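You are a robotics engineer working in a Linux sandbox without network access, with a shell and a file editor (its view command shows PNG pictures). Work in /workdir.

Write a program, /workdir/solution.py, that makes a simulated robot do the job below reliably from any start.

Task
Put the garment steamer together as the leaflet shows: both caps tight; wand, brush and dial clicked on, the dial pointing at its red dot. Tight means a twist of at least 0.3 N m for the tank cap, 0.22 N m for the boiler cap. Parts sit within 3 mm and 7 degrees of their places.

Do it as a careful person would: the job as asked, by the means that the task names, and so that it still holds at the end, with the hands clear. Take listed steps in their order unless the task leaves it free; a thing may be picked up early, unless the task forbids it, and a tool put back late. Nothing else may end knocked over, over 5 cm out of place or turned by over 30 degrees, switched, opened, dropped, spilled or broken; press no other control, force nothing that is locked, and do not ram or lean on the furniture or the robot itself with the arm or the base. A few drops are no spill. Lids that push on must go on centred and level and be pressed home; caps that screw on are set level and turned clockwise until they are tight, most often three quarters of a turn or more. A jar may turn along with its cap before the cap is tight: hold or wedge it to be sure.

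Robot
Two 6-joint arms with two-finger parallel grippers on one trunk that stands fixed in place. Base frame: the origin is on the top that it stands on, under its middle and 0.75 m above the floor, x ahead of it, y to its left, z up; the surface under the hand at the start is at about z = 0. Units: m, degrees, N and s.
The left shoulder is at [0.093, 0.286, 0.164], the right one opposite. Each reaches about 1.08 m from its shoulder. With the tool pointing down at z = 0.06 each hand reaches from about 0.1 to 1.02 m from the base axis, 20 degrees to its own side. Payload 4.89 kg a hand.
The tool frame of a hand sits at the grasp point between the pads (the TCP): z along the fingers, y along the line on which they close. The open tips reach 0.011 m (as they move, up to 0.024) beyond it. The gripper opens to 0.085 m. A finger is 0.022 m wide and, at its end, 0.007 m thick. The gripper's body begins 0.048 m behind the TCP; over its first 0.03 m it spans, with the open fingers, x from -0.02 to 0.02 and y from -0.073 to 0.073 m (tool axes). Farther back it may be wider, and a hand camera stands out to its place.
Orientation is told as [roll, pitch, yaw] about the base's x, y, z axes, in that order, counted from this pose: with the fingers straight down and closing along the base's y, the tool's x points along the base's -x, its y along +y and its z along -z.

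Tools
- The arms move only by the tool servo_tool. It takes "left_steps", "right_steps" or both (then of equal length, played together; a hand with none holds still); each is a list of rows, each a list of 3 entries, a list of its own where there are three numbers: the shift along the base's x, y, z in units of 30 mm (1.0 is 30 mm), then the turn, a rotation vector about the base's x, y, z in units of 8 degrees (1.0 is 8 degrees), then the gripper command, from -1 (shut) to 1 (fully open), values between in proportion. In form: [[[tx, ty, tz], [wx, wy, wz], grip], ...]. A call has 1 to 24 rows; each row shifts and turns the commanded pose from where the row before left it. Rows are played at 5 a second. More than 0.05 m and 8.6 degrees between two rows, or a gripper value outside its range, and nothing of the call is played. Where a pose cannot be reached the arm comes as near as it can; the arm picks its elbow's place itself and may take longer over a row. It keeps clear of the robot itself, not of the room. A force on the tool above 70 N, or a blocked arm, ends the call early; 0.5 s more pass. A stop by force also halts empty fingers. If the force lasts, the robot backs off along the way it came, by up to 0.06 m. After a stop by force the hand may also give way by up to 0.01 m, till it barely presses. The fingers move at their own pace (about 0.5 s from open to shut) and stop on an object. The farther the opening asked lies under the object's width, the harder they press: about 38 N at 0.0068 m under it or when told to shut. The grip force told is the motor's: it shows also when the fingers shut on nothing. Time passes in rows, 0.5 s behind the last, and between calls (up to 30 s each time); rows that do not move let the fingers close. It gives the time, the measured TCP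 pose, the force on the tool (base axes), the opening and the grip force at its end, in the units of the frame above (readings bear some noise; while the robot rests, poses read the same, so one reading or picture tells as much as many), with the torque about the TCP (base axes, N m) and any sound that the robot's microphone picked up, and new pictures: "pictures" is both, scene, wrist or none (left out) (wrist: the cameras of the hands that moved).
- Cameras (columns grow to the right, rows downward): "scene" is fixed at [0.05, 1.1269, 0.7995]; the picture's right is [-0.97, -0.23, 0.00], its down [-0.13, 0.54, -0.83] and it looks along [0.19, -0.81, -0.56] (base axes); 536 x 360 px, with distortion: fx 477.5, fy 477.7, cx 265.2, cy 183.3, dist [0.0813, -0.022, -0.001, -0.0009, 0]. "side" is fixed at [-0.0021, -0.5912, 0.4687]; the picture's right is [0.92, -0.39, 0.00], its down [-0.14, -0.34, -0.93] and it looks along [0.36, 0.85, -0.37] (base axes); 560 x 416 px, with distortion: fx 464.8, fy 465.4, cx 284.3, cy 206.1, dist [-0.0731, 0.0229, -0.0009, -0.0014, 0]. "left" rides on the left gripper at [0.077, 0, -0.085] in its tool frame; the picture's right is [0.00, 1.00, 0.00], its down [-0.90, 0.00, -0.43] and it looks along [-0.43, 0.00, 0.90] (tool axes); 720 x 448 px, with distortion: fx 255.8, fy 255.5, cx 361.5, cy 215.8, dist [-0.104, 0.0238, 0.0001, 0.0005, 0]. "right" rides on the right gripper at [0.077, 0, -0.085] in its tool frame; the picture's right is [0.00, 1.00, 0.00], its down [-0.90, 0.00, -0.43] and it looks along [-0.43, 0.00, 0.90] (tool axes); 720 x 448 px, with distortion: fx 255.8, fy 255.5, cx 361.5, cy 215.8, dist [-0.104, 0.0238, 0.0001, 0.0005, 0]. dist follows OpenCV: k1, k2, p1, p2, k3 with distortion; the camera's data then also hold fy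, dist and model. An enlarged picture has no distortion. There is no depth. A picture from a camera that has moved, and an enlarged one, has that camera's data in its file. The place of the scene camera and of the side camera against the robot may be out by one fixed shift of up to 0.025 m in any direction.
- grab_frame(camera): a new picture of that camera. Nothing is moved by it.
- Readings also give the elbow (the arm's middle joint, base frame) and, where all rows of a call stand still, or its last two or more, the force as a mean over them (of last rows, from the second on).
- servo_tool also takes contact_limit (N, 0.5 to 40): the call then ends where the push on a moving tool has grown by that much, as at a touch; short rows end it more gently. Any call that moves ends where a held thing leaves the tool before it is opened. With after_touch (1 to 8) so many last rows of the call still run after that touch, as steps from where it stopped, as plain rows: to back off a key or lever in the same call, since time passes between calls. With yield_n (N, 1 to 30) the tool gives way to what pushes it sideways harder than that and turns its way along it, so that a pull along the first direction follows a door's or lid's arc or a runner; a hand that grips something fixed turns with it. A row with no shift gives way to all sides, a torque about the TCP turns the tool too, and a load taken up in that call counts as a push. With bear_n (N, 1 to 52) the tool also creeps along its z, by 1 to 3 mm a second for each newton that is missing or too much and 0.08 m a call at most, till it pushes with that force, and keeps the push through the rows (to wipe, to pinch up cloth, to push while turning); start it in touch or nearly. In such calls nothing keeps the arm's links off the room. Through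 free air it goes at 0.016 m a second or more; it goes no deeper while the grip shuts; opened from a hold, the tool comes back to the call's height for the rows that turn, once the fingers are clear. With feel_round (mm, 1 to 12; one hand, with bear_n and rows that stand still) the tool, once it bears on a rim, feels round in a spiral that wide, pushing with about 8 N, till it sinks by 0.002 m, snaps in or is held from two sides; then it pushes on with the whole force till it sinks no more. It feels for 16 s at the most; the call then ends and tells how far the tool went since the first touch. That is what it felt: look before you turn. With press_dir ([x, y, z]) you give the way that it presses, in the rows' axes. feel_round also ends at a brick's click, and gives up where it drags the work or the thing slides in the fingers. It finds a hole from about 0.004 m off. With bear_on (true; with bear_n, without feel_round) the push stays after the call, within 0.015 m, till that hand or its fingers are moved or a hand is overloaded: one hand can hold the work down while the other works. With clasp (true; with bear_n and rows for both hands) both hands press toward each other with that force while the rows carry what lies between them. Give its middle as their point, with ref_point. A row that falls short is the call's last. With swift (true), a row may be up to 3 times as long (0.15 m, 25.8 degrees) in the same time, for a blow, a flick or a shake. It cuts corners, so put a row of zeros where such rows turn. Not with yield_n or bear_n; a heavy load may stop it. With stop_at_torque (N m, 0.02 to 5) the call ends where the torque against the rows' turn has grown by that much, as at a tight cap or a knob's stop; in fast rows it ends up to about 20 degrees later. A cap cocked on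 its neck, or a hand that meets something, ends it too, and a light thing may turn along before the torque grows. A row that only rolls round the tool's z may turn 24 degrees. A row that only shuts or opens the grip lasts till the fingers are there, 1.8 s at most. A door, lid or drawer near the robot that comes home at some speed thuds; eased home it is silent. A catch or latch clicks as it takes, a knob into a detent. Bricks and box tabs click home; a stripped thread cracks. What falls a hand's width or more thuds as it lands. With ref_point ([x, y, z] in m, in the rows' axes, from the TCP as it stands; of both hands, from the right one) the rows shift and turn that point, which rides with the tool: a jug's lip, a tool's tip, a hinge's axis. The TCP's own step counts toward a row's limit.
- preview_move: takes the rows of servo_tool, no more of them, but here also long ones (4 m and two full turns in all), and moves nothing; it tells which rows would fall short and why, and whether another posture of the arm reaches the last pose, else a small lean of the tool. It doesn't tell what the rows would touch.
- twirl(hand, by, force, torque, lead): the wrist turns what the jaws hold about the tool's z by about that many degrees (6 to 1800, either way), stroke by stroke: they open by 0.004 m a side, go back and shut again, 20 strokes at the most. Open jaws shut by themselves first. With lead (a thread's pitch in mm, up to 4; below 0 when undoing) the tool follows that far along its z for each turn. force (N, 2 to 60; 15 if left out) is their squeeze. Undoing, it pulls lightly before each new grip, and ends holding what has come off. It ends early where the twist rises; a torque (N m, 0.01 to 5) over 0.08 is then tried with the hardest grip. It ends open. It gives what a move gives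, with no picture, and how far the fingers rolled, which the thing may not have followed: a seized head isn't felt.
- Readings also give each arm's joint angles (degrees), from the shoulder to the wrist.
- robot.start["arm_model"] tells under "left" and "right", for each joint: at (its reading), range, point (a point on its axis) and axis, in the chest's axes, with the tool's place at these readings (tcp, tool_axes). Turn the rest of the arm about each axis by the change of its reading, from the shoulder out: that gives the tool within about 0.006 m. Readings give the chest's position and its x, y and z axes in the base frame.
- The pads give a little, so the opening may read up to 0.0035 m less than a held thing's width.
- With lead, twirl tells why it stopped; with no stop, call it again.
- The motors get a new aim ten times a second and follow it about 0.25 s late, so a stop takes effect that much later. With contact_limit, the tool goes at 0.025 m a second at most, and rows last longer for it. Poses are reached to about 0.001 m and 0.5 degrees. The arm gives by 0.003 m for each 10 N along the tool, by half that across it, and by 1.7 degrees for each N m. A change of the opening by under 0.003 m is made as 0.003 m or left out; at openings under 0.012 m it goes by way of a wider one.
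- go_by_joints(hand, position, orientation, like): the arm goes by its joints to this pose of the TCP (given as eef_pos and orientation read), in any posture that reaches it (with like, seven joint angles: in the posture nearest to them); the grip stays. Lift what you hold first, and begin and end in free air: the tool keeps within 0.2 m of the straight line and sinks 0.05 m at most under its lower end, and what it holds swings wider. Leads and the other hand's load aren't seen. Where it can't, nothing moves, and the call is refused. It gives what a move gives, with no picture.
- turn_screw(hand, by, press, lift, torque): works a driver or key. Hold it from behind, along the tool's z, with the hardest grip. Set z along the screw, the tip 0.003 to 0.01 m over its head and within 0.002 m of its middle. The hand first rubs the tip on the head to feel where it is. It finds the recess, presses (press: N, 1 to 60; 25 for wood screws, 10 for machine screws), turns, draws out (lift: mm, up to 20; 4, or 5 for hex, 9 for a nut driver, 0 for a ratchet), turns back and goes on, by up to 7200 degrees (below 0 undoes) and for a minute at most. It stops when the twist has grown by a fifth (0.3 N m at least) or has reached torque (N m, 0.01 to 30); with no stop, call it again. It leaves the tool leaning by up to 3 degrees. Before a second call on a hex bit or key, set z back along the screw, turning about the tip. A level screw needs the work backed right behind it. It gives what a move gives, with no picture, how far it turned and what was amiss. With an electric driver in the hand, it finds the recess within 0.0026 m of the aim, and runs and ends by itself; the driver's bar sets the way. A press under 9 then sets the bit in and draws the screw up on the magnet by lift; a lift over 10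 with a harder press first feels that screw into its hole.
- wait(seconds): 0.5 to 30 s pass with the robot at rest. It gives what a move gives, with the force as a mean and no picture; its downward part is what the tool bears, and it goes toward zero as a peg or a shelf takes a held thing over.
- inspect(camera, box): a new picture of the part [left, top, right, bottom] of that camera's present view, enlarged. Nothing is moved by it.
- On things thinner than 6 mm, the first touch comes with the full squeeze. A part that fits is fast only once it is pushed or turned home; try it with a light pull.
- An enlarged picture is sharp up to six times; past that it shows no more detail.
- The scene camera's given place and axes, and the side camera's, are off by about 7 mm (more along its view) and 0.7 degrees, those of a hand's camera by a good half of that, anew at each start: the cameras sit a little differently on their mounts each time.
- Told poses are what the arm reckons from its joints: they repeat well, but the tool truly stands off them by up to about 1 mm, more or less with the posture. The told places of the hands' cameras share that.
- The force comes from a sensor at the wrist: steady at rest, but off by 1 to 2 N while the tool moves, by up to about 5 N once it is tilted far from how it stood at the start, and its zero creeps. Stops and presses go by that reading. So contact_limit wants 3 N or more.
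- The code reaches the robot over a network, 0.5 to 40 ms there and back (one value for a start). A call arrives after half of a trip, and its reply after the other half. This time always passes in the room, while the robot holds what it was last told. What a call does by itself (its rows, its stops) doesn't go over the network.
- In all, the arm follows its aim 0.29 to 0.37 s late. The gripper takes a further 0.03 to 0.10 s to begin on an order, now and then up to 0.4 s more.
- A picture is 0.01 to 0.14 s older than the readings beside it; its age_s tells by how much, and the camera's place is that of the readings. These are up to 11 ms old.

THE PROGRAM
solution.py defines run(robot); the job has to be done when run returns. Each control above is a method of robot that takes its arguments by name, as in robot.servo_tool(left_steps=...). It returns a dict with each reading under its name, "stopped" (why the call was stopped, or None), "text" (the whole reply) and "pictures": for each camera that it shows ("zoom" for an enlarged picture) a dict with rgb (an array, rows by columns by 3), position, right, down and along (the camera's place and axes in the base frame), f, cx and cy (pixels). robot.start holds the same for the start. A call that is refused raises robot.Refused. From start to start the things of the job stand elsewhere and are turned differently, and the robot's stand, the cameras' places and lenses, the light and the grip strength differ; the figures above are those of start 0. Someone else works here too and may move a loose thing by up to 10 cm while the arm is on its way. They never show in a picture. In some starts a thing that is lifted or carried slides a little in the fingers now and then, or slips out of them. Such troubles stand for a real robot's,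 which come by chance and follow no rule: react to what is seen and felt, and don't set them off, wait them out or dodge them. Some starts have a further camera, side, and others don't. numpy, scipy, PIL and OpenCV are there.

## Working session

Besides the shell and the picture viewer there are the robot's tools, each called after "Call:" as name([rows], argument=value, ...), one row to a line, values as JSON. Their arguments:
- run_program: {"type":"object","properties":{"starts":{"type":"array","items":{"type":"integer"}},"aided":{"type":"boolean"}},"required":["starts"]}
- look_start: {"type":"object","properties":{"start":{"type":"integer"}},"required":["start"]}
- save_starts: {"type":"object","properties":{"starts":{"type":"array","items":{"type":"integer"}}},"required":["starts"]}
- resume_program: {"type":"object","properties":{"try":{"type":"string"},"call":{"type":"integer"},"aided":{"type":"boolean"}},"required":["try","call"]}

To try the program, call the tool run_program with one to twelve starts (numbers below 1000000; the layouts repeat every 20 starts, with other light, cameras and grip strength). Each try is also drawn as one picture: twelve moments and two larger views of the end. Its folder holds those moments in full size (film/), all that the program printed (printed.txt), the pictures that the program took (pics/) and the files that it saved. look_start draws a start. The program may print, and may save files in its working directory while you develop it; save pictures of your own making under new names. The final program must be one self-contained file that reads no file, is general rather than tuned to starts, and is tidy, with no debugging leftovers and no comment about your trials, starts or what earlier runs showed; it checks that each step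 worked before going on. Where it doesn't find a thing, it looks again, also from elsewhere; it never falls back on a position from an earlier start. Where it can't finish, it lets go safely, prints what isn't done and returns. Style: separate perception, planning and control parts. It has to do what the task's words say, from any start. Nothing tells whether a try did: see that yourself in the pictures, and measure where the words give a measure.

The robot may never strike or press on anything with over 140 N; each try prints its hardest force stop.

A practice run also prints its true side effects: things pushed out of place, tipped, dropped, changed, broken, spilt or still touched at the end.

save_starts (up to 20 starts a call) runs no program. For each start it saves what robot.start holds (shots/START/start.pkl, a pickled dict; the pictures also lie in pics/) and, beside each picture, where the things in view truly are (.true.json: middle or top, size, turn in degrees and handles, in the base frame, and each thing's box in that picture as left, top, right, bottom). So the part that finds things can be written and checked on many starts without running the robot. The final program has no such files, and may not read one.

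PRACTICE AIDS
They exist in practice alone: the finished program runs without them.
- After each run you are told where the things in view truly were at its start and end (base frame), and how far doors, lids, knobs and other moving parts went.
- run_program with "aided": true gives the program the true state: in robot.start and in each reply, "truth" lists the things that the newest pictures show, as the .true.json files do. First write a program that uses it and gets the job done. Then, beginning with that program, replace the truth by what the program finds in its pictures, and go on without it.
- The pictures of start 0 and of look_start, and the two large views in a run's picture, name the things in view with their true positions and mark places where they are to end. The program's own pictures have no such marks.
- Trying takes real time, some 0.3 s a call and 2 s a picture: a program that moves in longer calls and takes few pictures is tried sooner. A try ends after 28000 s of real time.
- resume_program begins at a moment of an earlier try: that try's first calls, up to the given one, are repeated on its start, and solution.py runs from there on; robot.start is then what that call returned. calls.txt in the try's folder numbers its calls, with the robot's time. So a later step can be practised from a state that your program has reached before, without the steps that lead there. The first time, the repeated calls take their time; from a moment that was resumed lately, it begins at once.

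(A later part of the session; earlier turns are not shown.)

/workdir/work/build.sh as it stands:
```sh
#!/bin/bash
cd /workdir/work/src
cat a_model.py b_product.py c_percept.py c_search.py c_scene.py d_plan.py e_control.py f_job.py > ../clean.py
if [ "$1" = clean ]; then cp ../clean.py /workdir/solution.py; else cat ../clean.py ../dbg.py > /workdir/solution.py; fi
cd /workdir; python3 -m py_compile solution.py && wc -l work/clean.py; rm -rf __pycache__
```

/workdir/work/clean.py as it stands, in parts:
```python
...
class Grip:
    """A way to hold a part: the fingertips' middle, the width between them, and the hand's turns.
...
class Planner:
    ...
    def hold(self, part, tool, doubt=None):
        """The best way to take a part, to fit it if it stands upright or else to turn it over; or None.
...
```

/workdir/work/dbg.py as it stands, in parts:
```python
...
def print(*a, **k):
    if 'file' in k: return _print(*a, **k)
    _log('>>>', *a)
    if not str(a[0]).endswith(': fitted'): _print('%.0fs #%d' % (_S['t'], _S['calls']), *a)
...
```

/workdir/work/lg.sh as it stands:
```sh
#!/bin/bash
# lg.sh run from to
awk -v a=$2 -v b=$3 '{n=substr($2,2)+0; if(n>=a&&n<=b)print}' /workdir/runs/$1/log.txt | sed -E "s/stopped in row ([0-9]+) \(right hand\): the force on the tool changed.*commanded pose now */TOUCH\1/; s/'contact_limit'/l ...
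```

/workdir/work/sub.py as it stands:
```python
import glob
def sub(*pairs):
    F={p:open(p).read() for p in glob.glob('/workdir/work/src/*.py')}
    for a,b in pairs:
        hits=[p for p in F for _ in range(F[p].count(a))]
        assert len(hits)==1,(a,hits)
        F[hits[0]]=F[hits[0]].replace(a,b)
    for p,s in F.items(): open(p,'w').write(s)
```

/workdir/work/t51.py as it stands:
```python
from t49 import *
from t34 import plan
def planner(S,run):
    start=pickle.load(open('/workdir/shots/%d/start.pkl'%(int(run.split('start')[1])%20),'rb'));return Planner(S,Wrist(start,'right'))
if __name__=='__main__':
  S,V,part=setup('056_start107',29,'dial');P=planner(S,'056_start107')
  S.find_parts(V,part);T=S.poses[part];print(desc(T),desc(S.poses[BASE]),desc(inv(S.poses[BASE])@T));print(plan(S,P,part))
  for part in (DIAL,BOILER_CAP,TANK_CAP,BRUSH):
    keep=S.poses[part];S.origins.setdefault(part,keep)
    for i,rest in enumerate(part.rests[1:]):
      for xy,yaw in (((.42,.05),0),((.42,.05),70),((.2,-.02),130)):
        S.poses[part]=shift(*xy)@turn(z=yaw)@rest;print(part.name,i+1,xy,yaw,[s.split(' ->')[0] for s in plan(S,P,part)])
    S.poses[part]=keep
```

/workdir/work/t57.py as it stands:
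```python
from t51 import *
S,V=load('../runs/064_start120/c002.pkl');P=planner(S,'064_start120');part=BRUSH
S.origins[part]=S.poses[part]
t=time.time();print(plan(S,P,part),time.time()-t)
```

View /tmp/m.png

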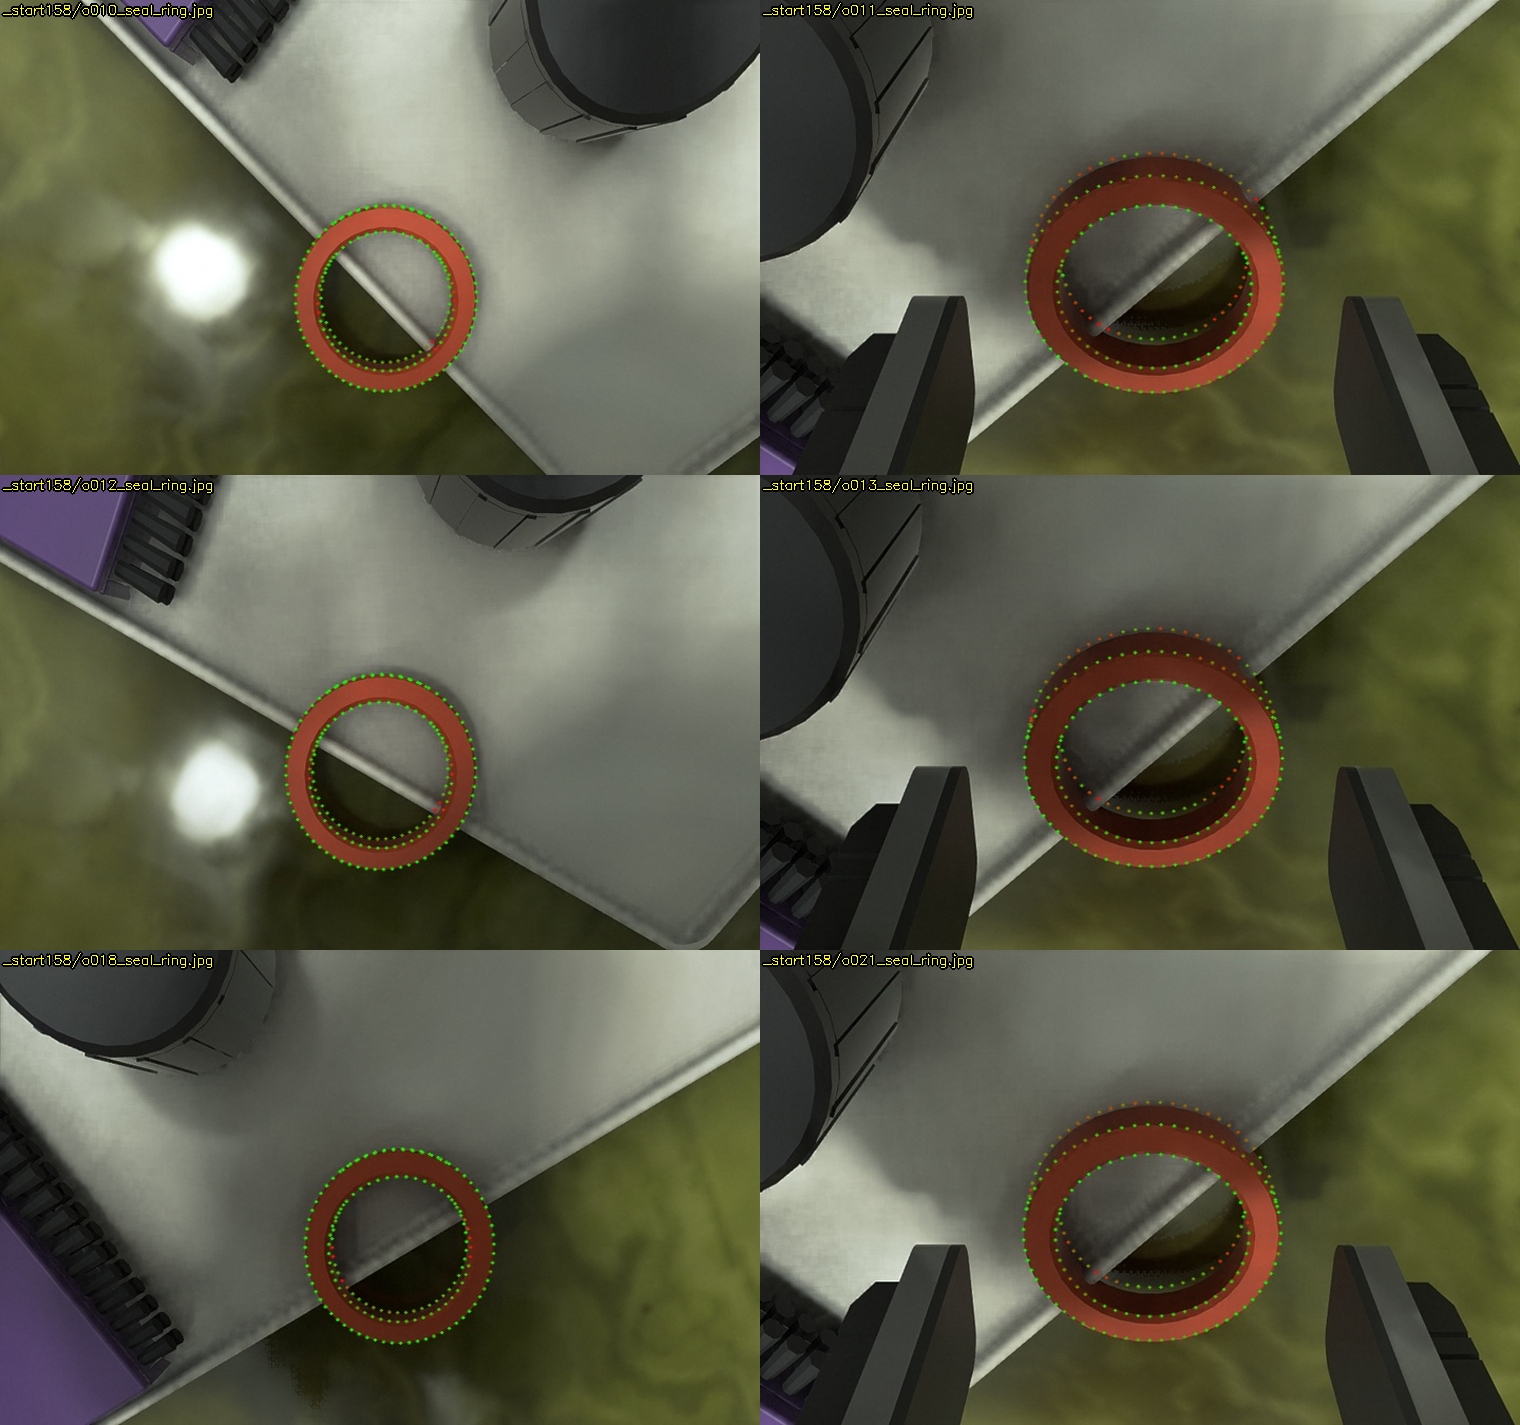

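```bash
cd /workdir/work; for f in e13_head.py e9.py e10.py e11.py e12.py; do echo "=== $f"; cat $f | cut -c1-220 | head -48; done; for r in 020_start38 027_start38 028_start38 034_start118 035_start118; do echo == $r; cut -c1-150 ../runs/$r/printed.txt | head -24; done
```

```text
=== e13_head.py
def setup(robot):
    import pickle
    class R:
        start=dict(pickle.load(open('/workdir/shots/18/start.pkl','rb')),**{k:v for k,v in robot.start.items() if k not in('arm_model','pictures')});Refused=robot.Refused
        def __getattr__(s,n):
            def f(**k):
                r=getattr(robot,n)(**k);R.last=r;return r
            return f
    arm=Arm(R(),'right');arm.opening=arm.gap
    def say(t):
        r=R.last;print(t,(arm.pose[:3,3]*1e3).round(1),r['right_orientation'],round(arm.gap*1e3,1),r['right_gripper_force'],'F',r['right_ft_force'],'T',r['right_wrist_torque'],(r['stopped'] or '')[:70],[l for l in arm.te
    def pic(): robot.inspect(camera='right',box=[260,170,460,330])
    return arm,say,pic
=== e9.py

def run(robot):
    arm,say,pic=setup(robot)
    arm.opening=25*MM
    for i in range(9):
        arm.lift(-2*MM); say('down%d'%i)
        if i%2: pic()
=== e10.py
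def run(robot):
    arm,say,pic=setup(robot)
    arm.set_opening(50*MM)
    arm.move(shift(.2794,-.0509,.046)@turn(z=90)@DOWN);pic()
    arm.probe(raised(arm.aim,-.02),4,3*MM);say('touch')
    for g in (45,40,25): arm.set_opening(g*MM);say('shut')
    def rock(a,n,bear):
        arm._play([np.r_[0,0,0,a/n*arm.pose[:3,0]]]*n,bear_n=bear,ref_point=(arm.pose[:3,2]*tip_reach(.042)).tolist());say('rock %d'%a);pic()
    for a in (5,5,5,-15,-5,-5,-5,15): rock(a,max(abs(a)//2,3),22)
    for i in range(3): arm.lift(4*MM);say('up');pic()
=== e11.py
def run(robot):
    arm,say,pic=setup(robot)
    cx,cy=.2794,-.0509
    for side in (1,-1):
        # finger A in the hole on `side` of the rim, finger B outside the ring on the other side
        inner=2.8*side; outer=-25*side
        arm.set_opening(28*MM)
        arm.move(shift(cx,cy+(inner+outer)/2*MM,.046)@turn(z=0)@DOWN);pic()
        arm.probe(raised(arm.aim,-.0165),4,3*MM);say('down');pic()
        for g in (24,20,16,5): arm.set_opening(g*MM);say('shut %d'%g)
        pic();robot.wait(seconds=3);arm._play([np.zeros(6)]);say('wait');pic()
        arm.set_opening(28*MM);arm.lift(.018);say('up');pic()
=== e12.py
def run(robot):
    arm,say,pic=setup(robot)
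    cx,cy=.2785,-.0515
    arm.set_opening(38*MM)
    tipsmid=np.array([cx,cy-.0043,.0085])
    goal=shift(*tipsmid)@turn(x=11)@DOWN@shift(z=-tip_reach(.038))
    arm.move(raised(arm.aim,.03));arm.move(raised(goal,.045));arm.move(raised(goal,.012),10*MM);pic()
    arm.probe(raised(goal,-.004),4,2*MM);say('touch');pic()
    def rock(a,n,bear):
        ref=arm.pose[:3,2]*tip_reach(.038)-np.array([0,.02,0])
        arm._play([np.r_[0,0,0,a/n,0,0]]*n,bear_n=bear,ref_point=ref.tolist());say('rock %d'%a);pic()
    for a in (0,-2,-2,-2,-2,8): rock(a,6,50)
    arm.lift(.02);say('up');pic()
    arm.move(shift(cx-.05,cy,.06)@DOWN);robot.inspect(camera='right',box=[220,80,500,300])
== 020_start38
down [279.1 -50.7  30. ] [-0.2, -0.1, 0.1] 58.8 0.0 F [0.4, -0.2, 0.6] T [0.02, 0.06, 0.02]  []
39 [279.1 -50.9  30. ] [-0.3, 0.0, -0.3] 42.0 10.6 F [-0.5, -1.0, 0.4] T [-0.03, 0.01, -0.19]  []
bear [279.6 -50.5  25.8] [-0.7, -0.2, 0.0] 42.0 11.7 F [-0.1, -1.5, 14.1] T [-0.37, 0.09, -0.06]  []
bear [279.9 -50.5  25.9] [-0.9, -0.3, -0.6] 42.0 33.3 F [-0.3, -2.3, 19.7] T [-0.45, 0.08, -0.35]  []
twist [278.5 -50.7  25.9] [-0.9, 0.0, 4.4] 41.7 33.3 F [-6.4, -3.4, 21.4] T [-0.47, 0.14, -0.47]  []
twist [277.5 -51.2  26. ] [-1.0, 0.2, 10.1] 41.1 32.0 F [-8.4, -3.8, 18.9] T [-0.43, 0.1, 0.47]  []
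twist [277.3 -51.4  26.1] [-1.0, 0.1, 14.4] 40.5 29.8 F [-9.4, -5.5, 20.6] T [-0.48, 0.16, -0.41]  []
twist [276.7 -51.5  26. ] [-1.1, 0.3, 18.9] 41.1 32.1 F [-12.3, -5.1, 22.1] T [-0.46, 0.02, -0.48]  []
twist [279.5 -50.7  26.3] [-0.8, -0.2, 10.9] 41.1 30.9 F [-1.5, -3.5, 18.6] T [-0.36, 0.22, 0.57]  []
twist [281.4 -50.7  25.9] [-0.8, -0.4, 1.0] 42.0 33.6 F [3.2, -2.7, 18.1] T [-0.41, 0.07, 0.5]  []
up [281.2 -50.7  26. ] [-0.6, -0.4, 1.0] 42.0 33.6 F [3.3, -1.5, 11.3] T [-0.22, 0.1, 0.54]  []
up [279.9 -51.   26.3] [-0.4, -0.3, 1.1] 42.0 33.3 F [1.2, -0.7, 2.1] T [0.03, 0.05, 0.62]  []
up [278.9 -50.8  28.9] [-0.3, -0.2, -0.2] 42.0 32.1 F [0.7, -0.9, -0.4] T [0.34, 0.04, 0.39]  []
up [278.7 -51.4  31.9] [-0.3, -0.2, -0.2] 41.7 31.4 F [-0.2, -1.5, -0.4] T [-0.07, 0.06, -0.53]  []
== 027_start38
touch [279.4 -50.3  30.5] [-0.3, -0.1, 90.1] 49.6 0.0 F [0.7, -0.4, 0.8] T [0.07, 0.09, 0.02] stopped in row 7 (right hand): the force on the tool cha
shut [279.5 -50.1  31. ] [-0.2, -0.1, 90.1] 44.9 0.3 F [-0.1, -0.5, 2.7] T [0.04, 0.13, 0.01]  []
shut [279.2 -50.1  31.4] [-0.1, -0.1, 90.3] 42.0 7.6 F [-1.2, -1.1, 5.3] T [0.06, 0.1, 0.11]  []
shut [279.2 -50.2  31.5] [-0.1, -0.1, 90.0] 42.0 33.5 F [-0.5, -0.4, 4.2] T [0.07, 0.03, -0.5]  []
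rock 5 [273.3 -49.1  34.3] [-5.5, -0.1, 89.8] 32.8 32.3 F [-21.9, -0.4, 31.7] T [0.03, -0.29, -0.69]  []
rock 5 [272.8 -49.1  34.8] [-6.5, -0.3, 90.1] 24.0 1.1 F [-1.9, -0.2, 2.1] T [0.17, 0.16, 0.01] stopped in row 3 (right hand): the held thing left the
rock 5 [271.4 -48.6  35.2] [-11.3, -0.1, 90.2] 24.5 2.7 F [-7.9, -5.4, 22.5] T [-0.13, 0.4, 0.04]  []
rock -15 [277.7 -48.3  31.9] [3.0, -0.4, 90.2] 27.5 7.8 F [-3.6, -3.6, 17.3] T [-0.11, 0.06, 0.04]  []
rock -5 [278.8 -47.7  31.9] [8.1, -0.3, 90.5] 26.4 2.4 F [-3.8, -0.7, 4.6] T [-0.03, 0.21, 0.04] stopped in row 3 (right hand): the held thing left th
rock -5 [280.8 -47.6  28.9] [13.1, 0.0, 90.4] 28.7 9.6 F [-4.8, -1.0, 19.5] T [-0.11, 0.31, 0.0]  []
rock -5 [281.9 -48.   26.9] [18.4, -0.1, 90.5] 29.2 9.1 F [-4.8, -4.0, 21.5] T [-0.13, 0.52, 0.03]  []
rock 15 [276.8 -48.   31.7] [3.5, -0.1, 90.3] 26.4 2.9 F [-3.3, -4.5, 23.9] T [-0.15, 0.56, 0.02]  []
Traceback (most recent call last):
  File "solution.py", line 1645, in run
    for i in range(3): arm.lift(4*MM);say('up');pic()
                       ~~~~~~~~^^^^^^
  File "solution.py", line 1238, in lift
    self.move(raised(self.aim, height), stride)
    ~~~~~~~~~^^^^^^^^^^^^^^^^^^^^^^^^^^^^^^^^^^
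  File "solution.py", line 1231, in move
== 028_start38
down [279.2 -61.8  30.3] [-0.3, -0.3, 0.0] 27.5 0.0 F [0.6, -1.0, 0.5] T [0.05, -0.07, 0.0] stopped in row 6 (right hand): the force on the tool chang
shut 24 [279.2 -61.8  30.3] [-0.3, -0.3, 0.0] 23.6 0.1 F [-0.4, -0.7, 0.0] T [0.09, -0.05, 0.02]  []
shut 20 [279.2 -61.7  30.3] [-0.3, -0.3, 0.1] 22.4 9.8 F [0.6, 0.2, 0.0] T [0.03, 0.03, 0.09]  []
shut 16 [279.2 -61.6  30. ] [-0.4, -0.3, 0.4] 22.4 21.2 F [1.0, -0.5, -1.0] T [0.04, -0.15, 0.1]  []
shut 5 [279.6 -61.7  30.1] [-0.4, -0.5, 0.6] 21.9 35.1 F [1.4, -0.3, 0.0] T [0.07, -0.25, 0.3]  []
wait [279.6 -61.7  30. ] [-0.4, -0.5, 0.6] 21.9 34.9 F [1.1, -0.4, -0.1] T [0.07, -0.27, 0.3]  []
up [278.9 -62.   48.8] [0.0, 0.1, 0.1] 28.1 0.0 F [0.5, -0.7, 0.0] T [0.1, 0.08, 0.0]  []
down [278.8 -39.1  29.9] [0.2, 0.3, -0.3] 28.1 0.0 F [0.4, 0.0, 0.3] T [0.0, 0.06, 0.02]  []
shut 24 [278.7 -39.5  30.1] [0.2, 0.3, -0.3] 24.0 0.3 F [0.2, -1.0, 0.1] T [0.02, 0.02, 0.03]  []
shut 20 [278.7 -39.6  30.1] [0.2, 0.4, -0.2] 22.4 7.9 F [-0.3, -0.4, 0.0] T [-0.01, 0.02, 0.11]  []
shut 16 [278.5 -39.6  30.4] [0.3, 0.8, 0.1] 21.9 21.5 F [-0.6, -0.1, 1.1] T [-0.02, 0.16, 0.19]  []
shut 5 [278.9 -39.4  30.2] [0.4, 0.4, 0.0] 22.4 35.2 F [-1.7, 0.0, 1.4] T [-0.06, 0.12, 0.29]  []
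wait [278.9 -39.4  30.3] [0.4, 0.5, 0.0] 21.9 34.7 F [-1.8, -0.7, 2.7] T [-0.02, 0.21, 0.28]  []
up [278.8 -39.7  47.5] [0.4, 0.4, -0.4] 27.5 0.1 F [0.6, -0.3, -0.4] T [0.04, 0.11, 0.01]  []
== 034_start118
108s #67 seal ring: it is stuck fast where it lies
129s #84 seal ring: it is stuck fast where it lies
148s #101 seal ring: it is stuck fast where it lies
168s #118 seal ring: it is stuck fast where it lies
186s #135 seal ring: it is stuck fast where it lies
204s #152 seal ring: it is stuck fast where it lies
207s #153 Stopped: gave up on the seal ring
208s #154 Not done: seal ring, boiler cap, dial, water tank, filter, tank cap, wand, brush
== 035_start118
touch [278.7 -60.1  31.6] [11.0, 0.3, 0.3] 37.7 0.2 F [-0.9, 0.0, 1.4] T [0.03, 0.05, 0.02] stopped in row 9 (right hand): the force on the tool chang
rock 0 [278.8 -59.   29.9] [10.3, -0.1, 0.0] 41.1 11.3 F [-7.8, -12.8, 47.2] T [-0.73, 0.29, -0.05]  []
rock -2 [279.6 -57.   29.8] [8.9, -0.2, -0.7] 41.6 11.2 F [-7.1, -8.4, 49.0] T [-0.37, 0.33, -0.4]  []
rock -2 [280.2 -55.1  29.3] [7.1, -0.3, -0.1] 42.4 17.3 F [-4.2, -8.7, 50.6] T [-0.45, 0.11, 0.09]  []
rock -2 [279.8 -58.3  26.7] [3.2, -0.3, 0.8] 42.1 11.9 F [-2.4, -18.1, 45.4] T [-1.42, 0.03, 0.46]  []
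rock -2 [280.1 -56.6  26.3] [1.5, -0.3, 0.4] 42.1 12.7 F [-4.2, -15.7, 48.7] T [-1.1, 0.23, 0.23]  []
rock 8 [280.3 -59.4  27.8] [5.1, -0.2, 0.8] 37.7 0.0 F [-1.2, -0.8, 4.4] T [0.07, 0.07, 0.14] stopped in row 5 (right hand): the held thing left the t
up [279.9 -60.2  46.5] [5.1, -0.3, 0.6] 36.9 0.1 F [0.4, 0.1, -0.2] T [-0.02, 0.06, -0.01]  []
```

```bash
cd /workdir; work/lg.sh 065_start157 243 254 190; echo; work/lg.sh 065_start161 272 283 190; echo; work/lg.sh 065_start165 240 250 190; echo;  work/lg.sh 065_start165 322 333 190
```

```text
 474.3 #243 . servo 5 [362.8,-78.7,75.1] [-0.2,0.0,90.4] F [0.1,-0.1,0.5] Tz 0.03 gap 42.9 0.0 
 474.3 #244 confirm brush True (367.9 -134.5 4.6 yaw -89.7 tilt 0.0) [0.95] o73 
 474.3 #244 face brush (367.9 -134.5 4.6 yaw -89.7 tilt 0.0) c74 contrast 0.75 back 0.00
 475.5 #245 . servo 1 [362.8,-78.7,75.2] [-0.2,0.0,90.4] F [0.2,0.4,0.3] Tz 0.02 gap 58.7 0.1 
 476.5 #246 . servo 2 [363.0,-134.9,75.6] [-0.3,-0.2,90.4] F [0.1,0.4,0.3] Tz 0.01 gap 58.7 0.1 
 477.2 #247 . servo 1 [363.4,-134.5,56.2] [-0.2,0.0,90.4] F [0.0,0.0,0.7] Tz 0.02 gap 58.7 0.1 
 477.2 #248 confirm brush True (367.8 -134.5 5.0 yaw -89.7 tilt 0.0) [0.92,0.81] o75 
 479.1 #249 . servo 5 {lim: 6} [363.4,-134.5,32.3] [-0.2,0.0,90.4] F [0.4,-0.3,0.5] Tz 0.03 gap 58.7 0.1 
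 480.1 #250 . servo 1 [363.5,-134.4,32.6] [-0.3,0.0,90.4] F [0.5,0.0,1.5] Tz 0.03 gap 47.9 34.5 
 481.8 #251 . servo 6 {lim: 10} [363.6,-134.5,57.7] [-0.2,0.0,90.4] F [0.2,-0.2,-0.7] Tz 0.0 gap 47.9 34.7 
 483.9 #252 . servo 7 [363.2,-134.9,230.1] [-0.2,0.0,90.4] F [0.0,-0.2,-0.7] Tz 0.01 gap 47.9 35.0 
 485.5 #253 . servo 14 [325.3,-80.7,230.5] [-0.1,-0.1,51.9] F [0.5,-0.2,0.1] Tz 0.02 gap 35.6 0.0 stopped in row 6 (right hand): the held thing left the tool; the commanded pose is now the m
 485.5 #253 >>> brush: stopped in row 6 (right hand): the held thing left the tool; the commanded pose is now the measured one
 487.9 #254 . servo 9 {lim: 10} [325.2,-80.9,269.9] [0.0,-0.2,51.9] F [0.7,0.1,-0.6] Tz 0.02 gap 35.6 0.1 

 520.6 #272 host base True (323.9 102.2 -0.4 yaw 63.0 tilt 0.0) [0.85] o78 
 520.6 #272 confirm wand True (338.0 178.0 50.1 yaw 63.0 tilt 0.0) [0.85] o79 [0.1,0.5,0.0,0.0]
 520.6 #272 >>> wand: fitted
 526.6 #273 . servo 22 [358.2,-144.7,222.5] [-0.2,0.0,-91.7] F [-0.1,0.4,0.6] Tz -0.01 gap 43.2 0.0 
 528.3 #274 . servo 5 [358.4,-144.4,76.0] [-0.3,-0.1,-91.6] F [-0.1,0.2,0.9] Tz 0.0 gap 43.2 0.1 
 528.3 #275 confirm brush True (364.8 -87.4 3.7 yaw -91.6 tilt 0.0) [0.9] o80 
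 528.3 #275 face brush (364.8 -87.4 3.7 yaw -91.6 tilt 0.0) c81 contrast 0.76 back 0.00
 529.8 #276 . servo 1 [358.4,-144.4,76.0] [-0.2,-0.1,-91.6] F [-0.3,0.1,1.0] Tz 0.01 gap 59.2 0.1 
 530.9 #277 . servo 2 [359.4,-87.4,76.2] [-0.2,-0.3,-91.6] F [0.3,0.2,0.1] Tz -0.01 gap 59.2 0.1 
 531.8 #278 . servo 1 [360.3,-87.6,54.8] [-0.2,-0.1,-91.6] F [0.1,0.1,0.5] Tz -0.01 gap 59.2 0.0 
 531.8 #279 confirm brush True (364.7 -86.7 5.0 yaw -91.5 tilt 0.0) [0.82,0.83] o82 
 533.7 #280 . servo 5 {lim: 6} [360.5,-86.6,32.1] [-0.2,-0.1,-91.6] F [0.0,0.6,0.7] Tz 0.0 gap 59.2 0.0 
 534.8 #281 . servo 1 [360.4,-86.6,32.3] [-0.2,-0.1,-91.6] F [0.1,0.5,1.5] Tz 0.01 gap 47.9 39.6 
 536.5 #282 . servo 6 {lim: 10} [360.1,-87.0,57.4] [-0.2,-0.1,-91.6] F [0.2,0.3,-0.3] Tz -0.01 gap 36.4 0.0 stopped in row 6 (right hand): the held thing left the tool; the commanded pose is
 536.5 #282 >>> brush: stopped in row 6 (right hand): the held thing left the tool; the commanded pose is now the measured one
 539.0 #283 . servo 9 {lim: 10} [359.9,-86.9,97.0] [-0.2,-0.1,-91.6] F [0.1,0.2,0.0] Tz -0.01 gap 36.4 0.1 

 462.0 #240 . servo 5 [367.9,-37.2,75.8] [-0.1,-0.1,87.5] F [-0.8,-0.5,0.2] Tz 0.01 gap 43.2 0.0 
 462.0 #241 confirm brush True (370.0 -93.4 4.6 yaw -92.5 tilt 0.0) [0.94] o73 
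 462.0 #241 face brush (370.0 -93.4 4.6 yaw -92.5 tilt 0.0) c74 contrast 0.75 back 0.00
 463.3 #242 . servo 1 [367.8,-37.3,75.9] [-0.2,-0.2,87.4] F [-0.4,-0.5,0.2] Tz 0.0 gap 59.0 0.1 
 464.3 #243 . servo 2 [365.2,-94.0,75.5] [-0.2,-0.4,87.5] F [-0.3,0.2,-0.3] Tz -0.01 gap 59.0 0.0 
 465.2 #244 . servo 1 [365.4,-93.6,55.3] [0.0,-0.1,87.4] F [-0.5,0.5,0.0] Tz 0.0 gap 59.0 0.1 
 465.2 #245 confirm brush True (369.8 -93.3 4.6 yaw -92.7 tilt 0.0) [0.8,0.66] o75 
 467.3 #246 . servo 5 {lim: 6} [365.0,-93.6,31.7] [0.0,0.0,87.5] F [-0.4,0.0,0.0] Tz 0.0 gap 59.0 0.0 
 468.3 #247 . servo 1 [365.0,-93.6,31.9] [0.1,-0.1,86.9] F [-0.3,-0.2,0.8] Tz -0.01 gap 47.9 27.6 
 470.2 #248 . servo 6 {lim: 10} [364.9,-93.9,57.1] [0.1,0.0,86.9] F [-0.7,-0.3,-0.7] Tz -0.02 gap 47.9 27.9 
 472.4 #249 . servo 7 [364.8,-93.1,230.3] [0.0,0.0,86.9] F [-0.4,-0.4,-0.9] Tz -0.01 gap 36.0 0.1 heard: thud | stopped in row 7 (right hand): the held thing left the tool; the commanded pos
 472.4 #249 >>> brush: stopped in row 7 (right hand): the held thing left the tool; the commanded pose is now the measured one
 474.8 #250 . servo 9 {lim: 10} [364.7,-93.2,270.4] [0.0,0.0,86.9] F [-0.4,-0.3,-1.2] Tz -0.01 gap 36.0 0.1 

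 614.4 #322 . servo 1 [449.5,-1.0,72.9] [0.3,-0.1,0.1] F [-0.3,-0.3,-0.8] Tz -0.01 gap 59.0 0.0 
 615.3 #323 . servo 1 [449.6,-0.9,50.6] [0.2,0.0,0.0] F [-0.6,-0.5,0.5] Tz 0.0 gap 58.7 0.0 
 615.3 #324 confirm brush True (449.6 4.6 0.6 yaw 0.1 tilt 0.0) [0.65,0.74] o88 
 617.9 #325 . servo 5 {lim: 6} [448.9,0.5,28.1] [0.2,0.0,0.1] F [-0.3,0.0,-0.1] Tz 0.0 gap 58.7 0.2 
 618.7 #326 . servo 1 [448.9,0.5,28.1] [0.2,0.0,0.1] F [-0.3,-0.1,0.0] Tz 0.0 gap 54.7 0.0 
 619.7 #327 . servo 1 [448.9,0.5,28.1] [0.2,0.0,0.1] F [-0.3,0.2,0.0] Tz 0.0 gap 50.0 0.0 
 620.8 #328 . servo 1 [448.9,0.5,28.1] [0.2,0.0,0.1] F [-0.5,0.1,0.2] Tz 0.0 gap 47.9 6.7 
 621.6 #329 . servo 1 [448.9,0.6,28.1] [0.2,0.0,0.1] F [-0.3,0.2,0.2] Tz 0.0 gap 47.9 18.0 
 623.0 #330 . servo 1 [448.9,0.6,28.2] [0.2,0.0,0.1] F [-0.2,0.1,0.3] Tz -0.01 gap 47.9 27.4 
 624.9 #331 . servo 6 {lim: 10} [449.4,0.1,53.2] [0.2,0.0,0.1] F [-0.4,-0.3,-0.9] Tz -0.03 gap 47.9 27.1 
 627.3 #332 . servo 7 [449.2,-0.1,230.6] [0.2,0.0,0.1] F [-0.7,-0.6,-1.0] Tz 0.0 gap 37.1 0.1 heard: thud | stopped in row 7 (right hand): the held thing left the tool; the commanded pose is
 627.3 #332 >>> brush: stopped in row 7 (right hand): the held thing left the tool; the commanded pose is now the measured one
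 629.7 #333 . servo 9 {lim: 10} [448.8,-0.3,270.0] [0.2,0.0,0.1] F [-0.5,-0.4,-0.4] Tz -0.02 gap 37.1 0.1 
```

```bash
cd /workdir; grep -hE ">>> .*(left the tool|slid too far|not properly)" $(ls -d runs/0{2[1-6],29,3[0-3],36,37,44,45,46,47,48,49,5[0-4],65}_start*/log.txt 2>/dev/null | while read f; do grep -q DROPPED $f || echo $f; done) | sed -E 's/.*>>> //; s/stopped in row [0-9]+ \(right hand\): //' | cut -c1-50 | sort | uniq -c | sort -rn; ls -d runs/0{2[1-6],29,3[0-3],36,37,44,45,46,47,48,49,5[0-4],65}_start*/log.txt 2>/dev/null | while read f; do grep -q DROPPED $f || echo $f; done | wc -l
```

```text
     17 seal ring: it is not properly in the fingers
     12 seal ring: the held thing left the tool; the comma
      7 brush: the held thing left the tool; the commanded
      2 water tank: the held thing left the tool; the comm
      2 seal ring: it has slid too far in the fingers
      2 limescale trap: the held thing left the tool; the 
      2 limescale trap: it is not properly in the fingers
      1 wand: it has slid too far in the fingers
      1 dial: the held thing left the tool; the commanded 
90
```

```bash
cd /workdir; python3 - <<'EOF'
import glob,re,collections,json
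files=[f for f in sorted(glob.glob('runs/0*/log.txt')) if int(f[5:8])>=21 and 'DROPPED' not in open(f).read()]
S=collections.defaultdict(list);N=collections.Counter();L=collections.defaultdict(list)
for f in files:
    t=open(f).read()
    for m in re.finditer(r'load ([a-z ]+) [\d.]+ moved (\[.*?\]) rot (\[.*?\]) depth ([-\d.]+)',t):
        mv=json.loads(m[2]);r=json.loads(m[3])
        if max(map(abs,mv))>2.5 or abs(r[1])>5: S[m[1]].append((f[5:8]+'_'+f.split('start')[1][:-8],mv[0],mv[2],r[1]))
    for m in re.finditer(r'>>> ([a-z ]+): .*(left the tool|not properly)',t): L[m[1]].append(f[5:8]+'_'+f.split('start')[1][:-8])
print(len(files))
for k,v in S.items(): print(k,len(v),' '.join('%s(%.0f,%.0f,%.0f)'%x for x in v[-22:]))
for k,v in L.items(): print('LOST',k,' '.join(v))
EOF
```

```text
126
brush 4 024_60(2,3,8) 024_69(1,3,0) 053_151(1,3,-0) 065_157(0,3,-0)
seal ring 2 024_69(1,3,-0) 050_131(1,-3,-2)
water tank 12 024_69(-0,7,-0) 026_72(-0,5,0) 026_82(-0,6,-0) 038_125(-0,4,0) 038_126(-0,7,0) 044_134(0,3,-0) 044_134(0,4,-0) 044_140(-1,4,-0) 051_145(-0,3,0) 051_146(0,7,0) 051_151(-1,6,0) 065_165(-0,4,-0)
boiler cap 2 024_70(0,6,0) 036_108(-0,-4,-0)
limescale trap 6 024_71(-1,3,-1) 030_103(-3,3,-3) 037_114(-3,1,-3) 049_134(-0,3,0) 051_153(0,3,-0) 065_155(-0,4,0)
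wand 12 024_71(0,4,-0) 026_72(-1,3,0) 026_76(-2,3,0) 026_77(-2,4,-0) 026_77(-1,-4,-1) 026_82(-2,16,-0) 038_126(-1,6,0) 044_136(1,7,0) 051_153(-1,7,-0) 065_155(-0,6,0) 065_161(-0,20,-0) 065_161(0,7,0)
dial 6 026_80(-1,3,-0) 034_117(-2,3,-0) 036_110(-2,1,-10) 036_110(-2,1,-10) 038_121(-3,2,0) 039_121(-3,2,0)
filter 3 026_83(-1,3,0) 033_106(-3,4,-4) 037_113(-8,-2,-6)
LOST seal ring 024_69 024_69 026_72 026_83 036_112 036_112 038_119 038_127 044_136 044_141 044_141 044_141 044_141 044_141 044_141 049_131 049_131 049_131 049_131 049_132 049_134 049_134 049_139 049_141 049_141 049_142 049_142 050_131 050_134 050_141 050_142
LOST limescale trap 026_82 032_105 032_105 034_109 034_115 038_122 049_142 059_111
LOST dial 036_108
LOST wand 038_125
LOST water tank 038_126 039_121 044_139 051_150
LOST brush 044_136 051_150 051_153 065_157 065_161 065_165 065_165
```

```bash
cd /workdir; work/lg.sh 065_start161 216 227 190; echo; grep -n "load wand" runs/026_start82/log.txt | head -3 | cut -c1-150; grep -B7 "load wand .*16\." runs/026_start82/log.txt | cut -c1-170 | head -12;  for r in 038_start126 039_start121 044_start139 051_start150; do grep -B2 ">>> water tank: .*left" runs/$r/log.txt | cut -c1-170 | head -2; done
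```

```text
 432.1 #216 . servo 1 [378.4,-87.2,173.4] [-0.1,0.2,-1.3] F [-0.1,0.1,-0.1] Tz -0.01 gap 43.2 0.0 
 435.1 #217 . servo 12 [427.6,-88.2,172.8] [0.0,-0.1,-91.5] F [0.1,0.3,0.2] Tz 0.0 gap 43.2 0.0 
 435.1 #218 confirm wand True (428.7 -88.9 4.1 yaw -91.5 tilt 0.0) [0.84,0.82] o66 
 437.7 #219 . servo 8 {lim: 6} [428.6,-88.4,137.3] [0.0,-0.1,-91.4] F [0.1,0.1,0.8] Tz 0.0 gap 43.2 0.1 
 438.8 #220 . servo 1 [428.6,-88.4,137.5] [0.0,-0.1,-91.4] F [0.2,0.1,1.3] Tz -0.01 gap 32.0 38.5 
 440.6 #221 . servo 6 {lim: 10} [428.9,-88.4,163.1] [0.1,0.0,-91.4] F [0.0,0.2,-1.0] Tz -0.01 gap 32.0 38.9 
 442.2 #222 . servo 2 [428.4,-88.8,213.0] [0.0,-0.1,-91.4] F [0.5,0.2,-0.7] Tz -0.02 gap 32.0 39.2 
 447.1 #223 . servo 21 [370.6,247.3,213.5] [0.1,0.1,63.6] F [0.0,-0.3,-0.8] Tz -0.01 gap 32.0 38.6 
 448.2 #224 . servo 2 [371.3,247.4,163.0] [0.1,0.0,63.5] F [0.1,0.5,-0.2] Tz -0.01 gap 32.0 38.7 
 448.2 #226 load wand 0.75 moved [-0.5,0.5,20.4] rot [0.0,-0.0,-0.3] depth 3.0 (370.9 248.4 9.2 yaw 63.8 tilt 0.1) o67 
 448.2 #226 >>> wand: it has slid too far in the fingers
 451.2 #227 . servo 9 {lim: 10} [371.0,247.2,202.6] [0.1,0.1,63.5] F [0.1,0.3,-1.0] Tz -0.02 gap 32.0 38.5 

266: 475.7 #250 load wand 0.43 moved [-2.4, 0.2, 15.9] rot [-0.0, -0.0, 0.7] depth 7.0 (260.0 -45.4 13.0 yaw -111.2 tilt 0.3) o67 TRUE [0.266, -0.049,
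271: 480.2 #254 load wand 0.52 moved [-0.1, 0.2, 1.8] rot [0.0, -0.0, -0.0] depth 5.1 (285.8 28.3 76.2 yaw -111.6 tilt 0.1) o69 TRUE [0.289, 0.026, 0.
 271.2 #139     . servo 1  [417.0, 299.3, 75.5] [0.3, -0.1, 0.0] F [-0.9, 0.4, 0.8] Tz 0.0 gap 56.0 31.5 
 272.9 #140     . servo 6 {'contact_limit': 10} [417.1, 299.1, 99.6] [0.3, -0.1, 0.0] F [-0.3, -0.5, -0.5] Tz -0.01 gap 44.0 0.2 stopped in row 6 (right hand): the held t
 283.9 #148     . servo 6 {'contact_limit': 10} [416.7, 298.6, 99.6] [0.1, 0.1, 0.4] F [-0.2, -0.1, -2.0] Tz 0.0 gap 55.9 38.0 
 285.8 #149     . servo 4  [416.3, 298.9, 179.7] [0.1, 0.0, 0.4] F [-0.2, -0.1, -0.8] Tz -0.03 gap 43.5 0.1 stopped in row 4 (right hand): the held thing left the tool; t
 262.5 #141     . servo 1  [415.9, 301.2, 73.8] [0.2, 0.0, 0.0] F [0.0, -0.2, 1.2] Tz 0.02 gap 56.2 33.7 
 264.5 #142     . servo 6 {'contact_limit': 10} [415.5, 300.6, 98.7] [0.2, 0.1, 0.0] F [0.1, 0.1, 0.1] Tz -0.01 gap 43.6 0.0 stopped in row 6 (right hand): the held thing
 280.4 #145     . servo 1  [414.3, 300.0, 73.9] [0.1, 0.1, 0.4] F [0.3, -0.6, 1.1] Tz -0.01 gap 55.9 35.8 
 282.3 #146     . servo 6 {'contact_limit': 10} [414.2, 299.8, 99.2] [0.1, 0.1, 0.4] F [0.0, -0.2, -0.2] Tz -0.03 gap 43.7 0.0 stopped in row 6 (right hand): the held thi
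```

```bash
cd /workdir; grep -v '    \. ' runs/065_start156/log.txt | awk '$1>465' | cut -c1-170 | head -24; echo; grep -v '    \. ' runs/065_start165/log.txt | awk '$1>470' | grep -E "found|>>>|hold|load" | cut -c1-150 | head -40
```

```text
 467.5 #251 face brush (364.0 -101.8 4.1 yaw 89.2 tilt 0.0) c75 contrast 0.20 back 0.00
 468.6 #253 face brush (364.0 -101.8 4.1 yaw 89.2 tilt 0.0) c76 contrast 0.50 back 0.00
 476.4 #257 confirm brush False (364.0 -101.8 4.1 yaw 89.2 tilt 0.0) [0.65, 0.05] o77  
 476.4 #257 >>> brush: it does not lie as it seemed to
 492.9 #271 survey 78 missing: []
 492.9 #271   found brush (390.8 -103.2 3.2 yaw -90.6 tilt 0.0) 0.74
 527.8 #274 confirm brush True (391.0 -102.7 3.9 yaw -90.9 tilt 0.0) [0.87] o79  
 527.8 #274 face brush (391.0 -102.7 3.9 yaw -90.9 tilt 0.0) c80 contrast 0.76 back 0.16
 532.6 #277 confirm brush True (390.9 -102.6 3.9 yaw -90.9 tilt 0.0) [0.86, 0.89] o81  
 545.2 #288 load brush 0.68 moved [-0.4, -0.5, -0.0] rot [-0.0, -0.0, -0.0] depth 13.4 (454.1 0.3 20.1 yaw -90.2 tilt 0.0) o82 
 552.7 #295 confirm brush True (454.2 0.5 -0.4 yaw -90.5 tilt 0.0) [0.86] o83  
 552.7 #295 face brush (454.2 0.5 -0.4 yaw -90.5 tilt 0.0) c84 contrast 0.76 back 0.50
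 556.3 #299 confirm brush True (454.4 1.0 0.3 yaw -90.9 tilt 0.0) [0.78, 0.78] o85  
 569.4 #310 load brush 0.8 moved [0.5, -0.6, -0.0] rot [0.0, 0.0, 0.0] depth 11.5 (287.3 -38.1 203.2 yaw -78.3 tilt 0.2) o86 
 569.4 #310 host wand True (268.6 36.2 50.1 yaw -78.3 tilt 0.0) [0.89] o87 
 572.5 #313 load brush 0.77 moved [-0.2, -0.4, 0.0] rot [0.0, 0.0, 0.1] depth 11.5 (268.1 35.3 195.0 yaw -78.5 tilt 0.2) o88 
 572.5 #314 host wand True (268.6 36.0 50.2 yaw -78.3 tilt 0.0) [0.89, 0.86] o89 
 580.7 #320 host wand True (268.4 35.1 49.8 yaw -78.6 tilt 0.0) [0.75] o90 
 580.7 #320 confirm brush True (268.1 36.7 172.1 yaw -78.5 tilt 0.0) [0.89] o91  [1.7, 1.2, 0.0, 0.1]
 580.7 #320 >>> brush: fitted
 582.5 #321 >>> The steamer is put together.

 472.4 #249 >>> brush: stopped in row 7 (right hand): the held thing left the tool; the commanded pose is now the measured one
 487.9 #263   found brush (270.8 -89.1 20.2 yaw -101.2 tilt 180.0) 0.64
 547.7 #281 load brush 0.65 moved [1.1, -0.2, -0.0] rot [0.0, 0.0, -0.0] depth 21.2 (410.0 308.5 66.7 yaw -30.0 tilt 90.0) o79 
 579.1 #298 load brush 0.5 moved [0.1, -0.4, 0.0] rot [-0.0, -0.0, 0.0] depth 55.8 (297.4 -63.8 67.3 yaw 146.4 tilt 90.2) o82 
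 604.4 #314 load brush 0.7 moved [0.3, 0.0, -1.0] rot [-0.0, -0.0, 0.0] depth 21.4 (448.1 4.1 20.7 yaw -0.1 tilt 0.3) o85 
 627.3 #332 >>> brush: stopped in row 7 (right hand): the held thing left the tool; the commanded pose is now the measured one
 641.8 #346   found brush (453.3 65.6 -0.6 yaw 179.9 tilt 0.0) 0.69
 698.5 #364 load brush 0.65 moved [0.2, 0.8, -0.0] rot [-0.0, -0.0, -0.0] depth 16.8 (225.6 -90.4 41.5 yaw 0.0 tilt 179.9) o92 
 726.2 #385 load brush 0.64 moved [-0.1, 0.9, -0.0] rot [-0.0, 0.0, -0.0] depth 27.2 (441.7 -3.9 63.9 yaw -179.9 tilt 89.8) o95 
 754.5 #401 load brush 0.48 moved [0.3, 1.0, -1.1] rot [-0.0, 0.0, -0.0] depth 57.2 (218.3 -90.9 68.9 yaw 117.0 tilt 89.9) o98 
 779.7 #417 load brush 0.59 moved [-0.6, 0.6, -0.0] rot [-0.0, -0.0, -0.0] depth 20.5 (451.1 -5.2 19.8 yaw -180.0 tilt 0.2) o101 
 804.6 #438 load brush 0.69 moved [0.0, 0.5, 0.0] rot [0.0, 0.0, 0.1] depth 11.5 (244.6 99.1 202.3 yaw 179.3 tilt 0.2) o105 
 808.4 #441 load brush 0.83 moved [-0.9, 0.4, 1.0] rot [-0.0, 0.0, -0.1] depth 10.5 (167.7 103.7 193.7 yaw 179.4 tilt 0.2) o107 
 817.9 #448 >>> brush: fitted
 820.4 #449 >>> The steamer is put together.
```

View /workdir/runs/065_start165/film.png

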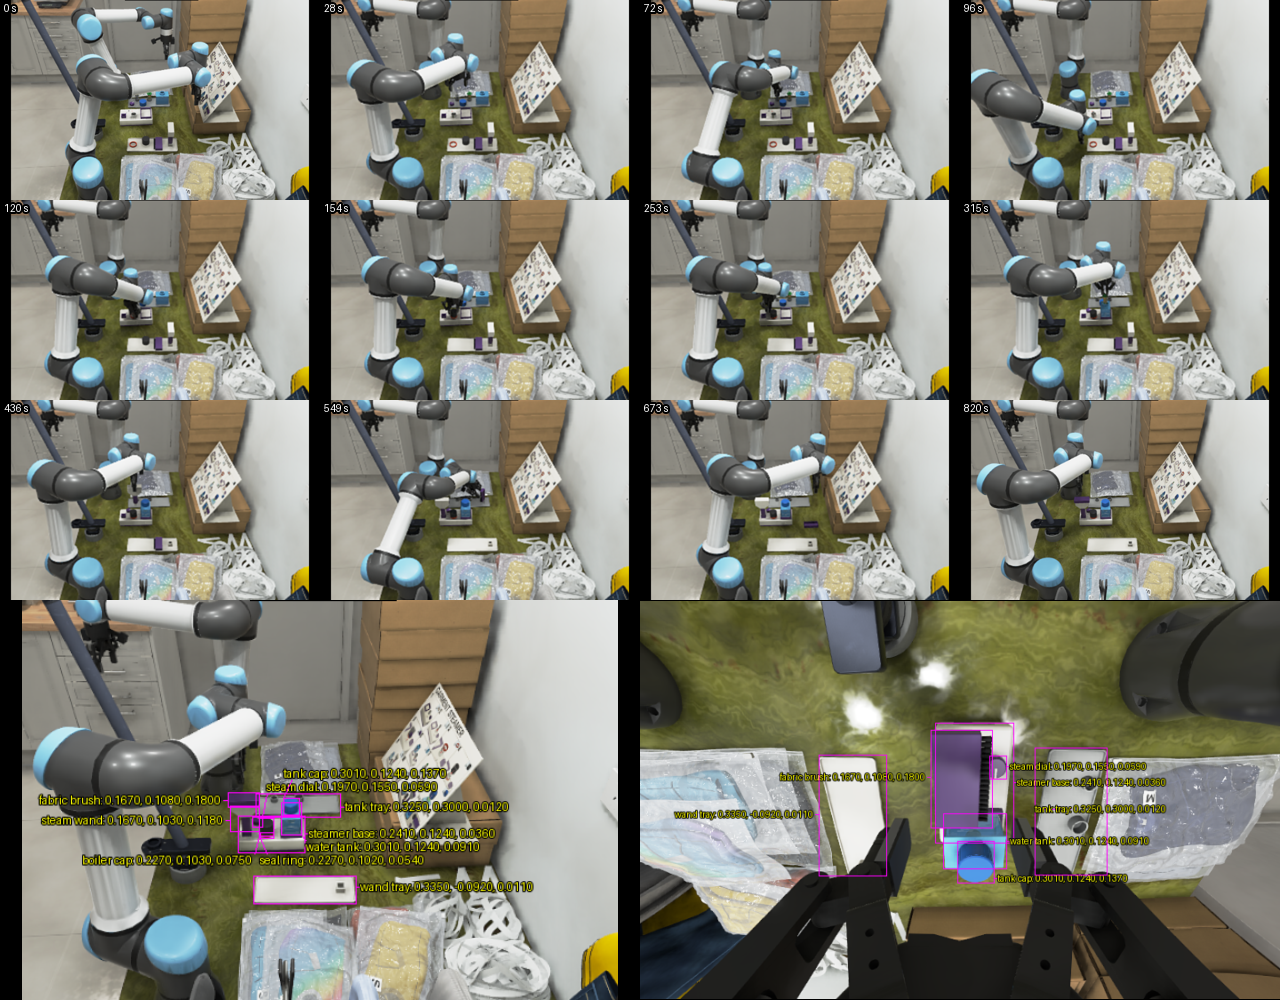

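```bash
cd /workdir/work; cat > p2.py <<'EOF'
from sub import sub
sub(('grip=Grip((0, -4.5, 6), 48, turns=(0, 180)), clicks=True','grip=Grip((0, -4.5, 2.5), 48, turns=(0, 180)), clicks=True'),
('> hold.depth / 4:','> hold.depth / 3:'))
EOF
python3 p2.py; ./build.sh; awk 'length>120' clean.py; grep -n "def unevenness" -A22 clean.py; grep -n "def measure_load" -A32 clean.py; python3 t57.py
```

```text
1876 work/clean.py
729:def unevenness(view, points):
730-    """How much the picture varies over the points; an edge among them makes it large."""
731-    return np.linalg.norm(sample(view.tones, view.pixels(points)).std(0))
732-
733-
734-def novelty(points, views):
735-    """How new the views look at the points, from 0 to 1."""
736-    pixels = [(view, view.pixels(points[::len(points) // 200 + 1])) for view in views]
737-    values = np.concatenate([sample(view.novelty, uv)[view.inside(uv)] for view, uv in pixels])
738-    return values.sum() / max(len(values), 1)
739-
740-
741-def mark_contrast(marks, T, views, others):
742-    """How clearly the views show the marks of a thing at this pose."""
743-    spots, normal = np.array(marks.spots) * MM, np.array(marks.normal)
744-    outside = apply(T, spots + MM * normal)
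745-    errors = np.array(list(itertools.product(range(-marks.slack, marks.slack + 1), repeat=3)))[:, None] * MM
746-    contrasts = []
747-    for view in views:
748-        seen = view.sees(outside, others)
749-        if unit(view.eye - outside.mean(0)) @ T[:3, :3] @ normal > 0.3 and seen.mean() >= 0.5:
750-            places = (apply(T, spots[seen] + errors + step) for step in np.array([(0, 0, 0), *marks.beside]) * MM)
751-            mark, *ground = (sample(view.hsv, view.pixels(p), cv2.INTER_NEAREST)[..., marks.channel] for p in places)
966:    def measure_load(self, view, gap):
967-        """Notes how the load sits in the fingers: it may have rolled, slid down or swung."""
968-        load, tool = self.load, view.hand[0][1]
969-        squashed = tool @ np.diag([1, min(1, gap / (load.grip.width * MM)) if load.grip.soft else 1, 1, 1])
970-        bare = copy.copy(view)
971-        bare.hand = view.hand[:1]
972-        spin = (FREE_SPIN if load.part.round else 1) if load.part.marks and load.rest is None else 0
973-        pinch = shift(z=tip_reach(load.grip.held_gap) - load.depth / 2)
974-
975-        def measured(downs, swings, spread, widest=2):
976-            for down, swing in itertools.product(downs, swings):
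977-                guess = squashed @ pinch @ shift(z=down * MM) @ turn(y=swing) @ inv(pinch) @ load.pose
978-                yield measure(load.part.shape, guess, [bare], [], (*spread, spin), widest, axes=tool)
979-
980-        best = best_of(measured([0], [0], (0.7, 0.3, 0, 0, 0), 1))
981-        best = plainest(best, measured((0, 4, 8, 13), [0], (2, 0.4, 4, 0, 0)))
982-        best = plainest(best, measured((0, 5), (-6, 0, 6), (2, 0.4, 4, 0, 3)))
983-        if best.score < LIKELY + 0.1:
984-            best = plainest(best, measured([0], (-45, -30, -15, 15, 30, 45), (2, 0.4, 4, 0, 6), 3))
985-        if best.score > LIKELY:
986-            load.pose = inv(squashed) @ best.pose
987-
988-    def calibrate(self, views):
989-        """Fits the base and the camera's mount together; returns the mount's correction, or None."""
990-        told = views[0].pose
991-        for _ in range(2):
992-            self.put(BASE, fit(BASE.shape, self.poses[BASE], views, [], BASE_SPREAD, BLURS, mount_spread=MOUNT_SPREAD))
993-        agreed = all(agreement(BASE.shape, self.poses[BASE], [view], []) > CONVINCING for view in views[-4:])
994-        return inv(told) @ views[0].pose if agreed else None
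995-
996-    def find_base(self, views):
997-        """Looks for the base in views whose cameras may still be a little off."""
998-        whole = assembly(len(self.fitted))
['(32, -4.5, 8.6) l27 d14 -> (450.0 185.5 0.0 yaw 180.0 tilt 0.0)', '(0, -4.5, 2.5) l0 d15 fit'] 1.4669561386108398
```

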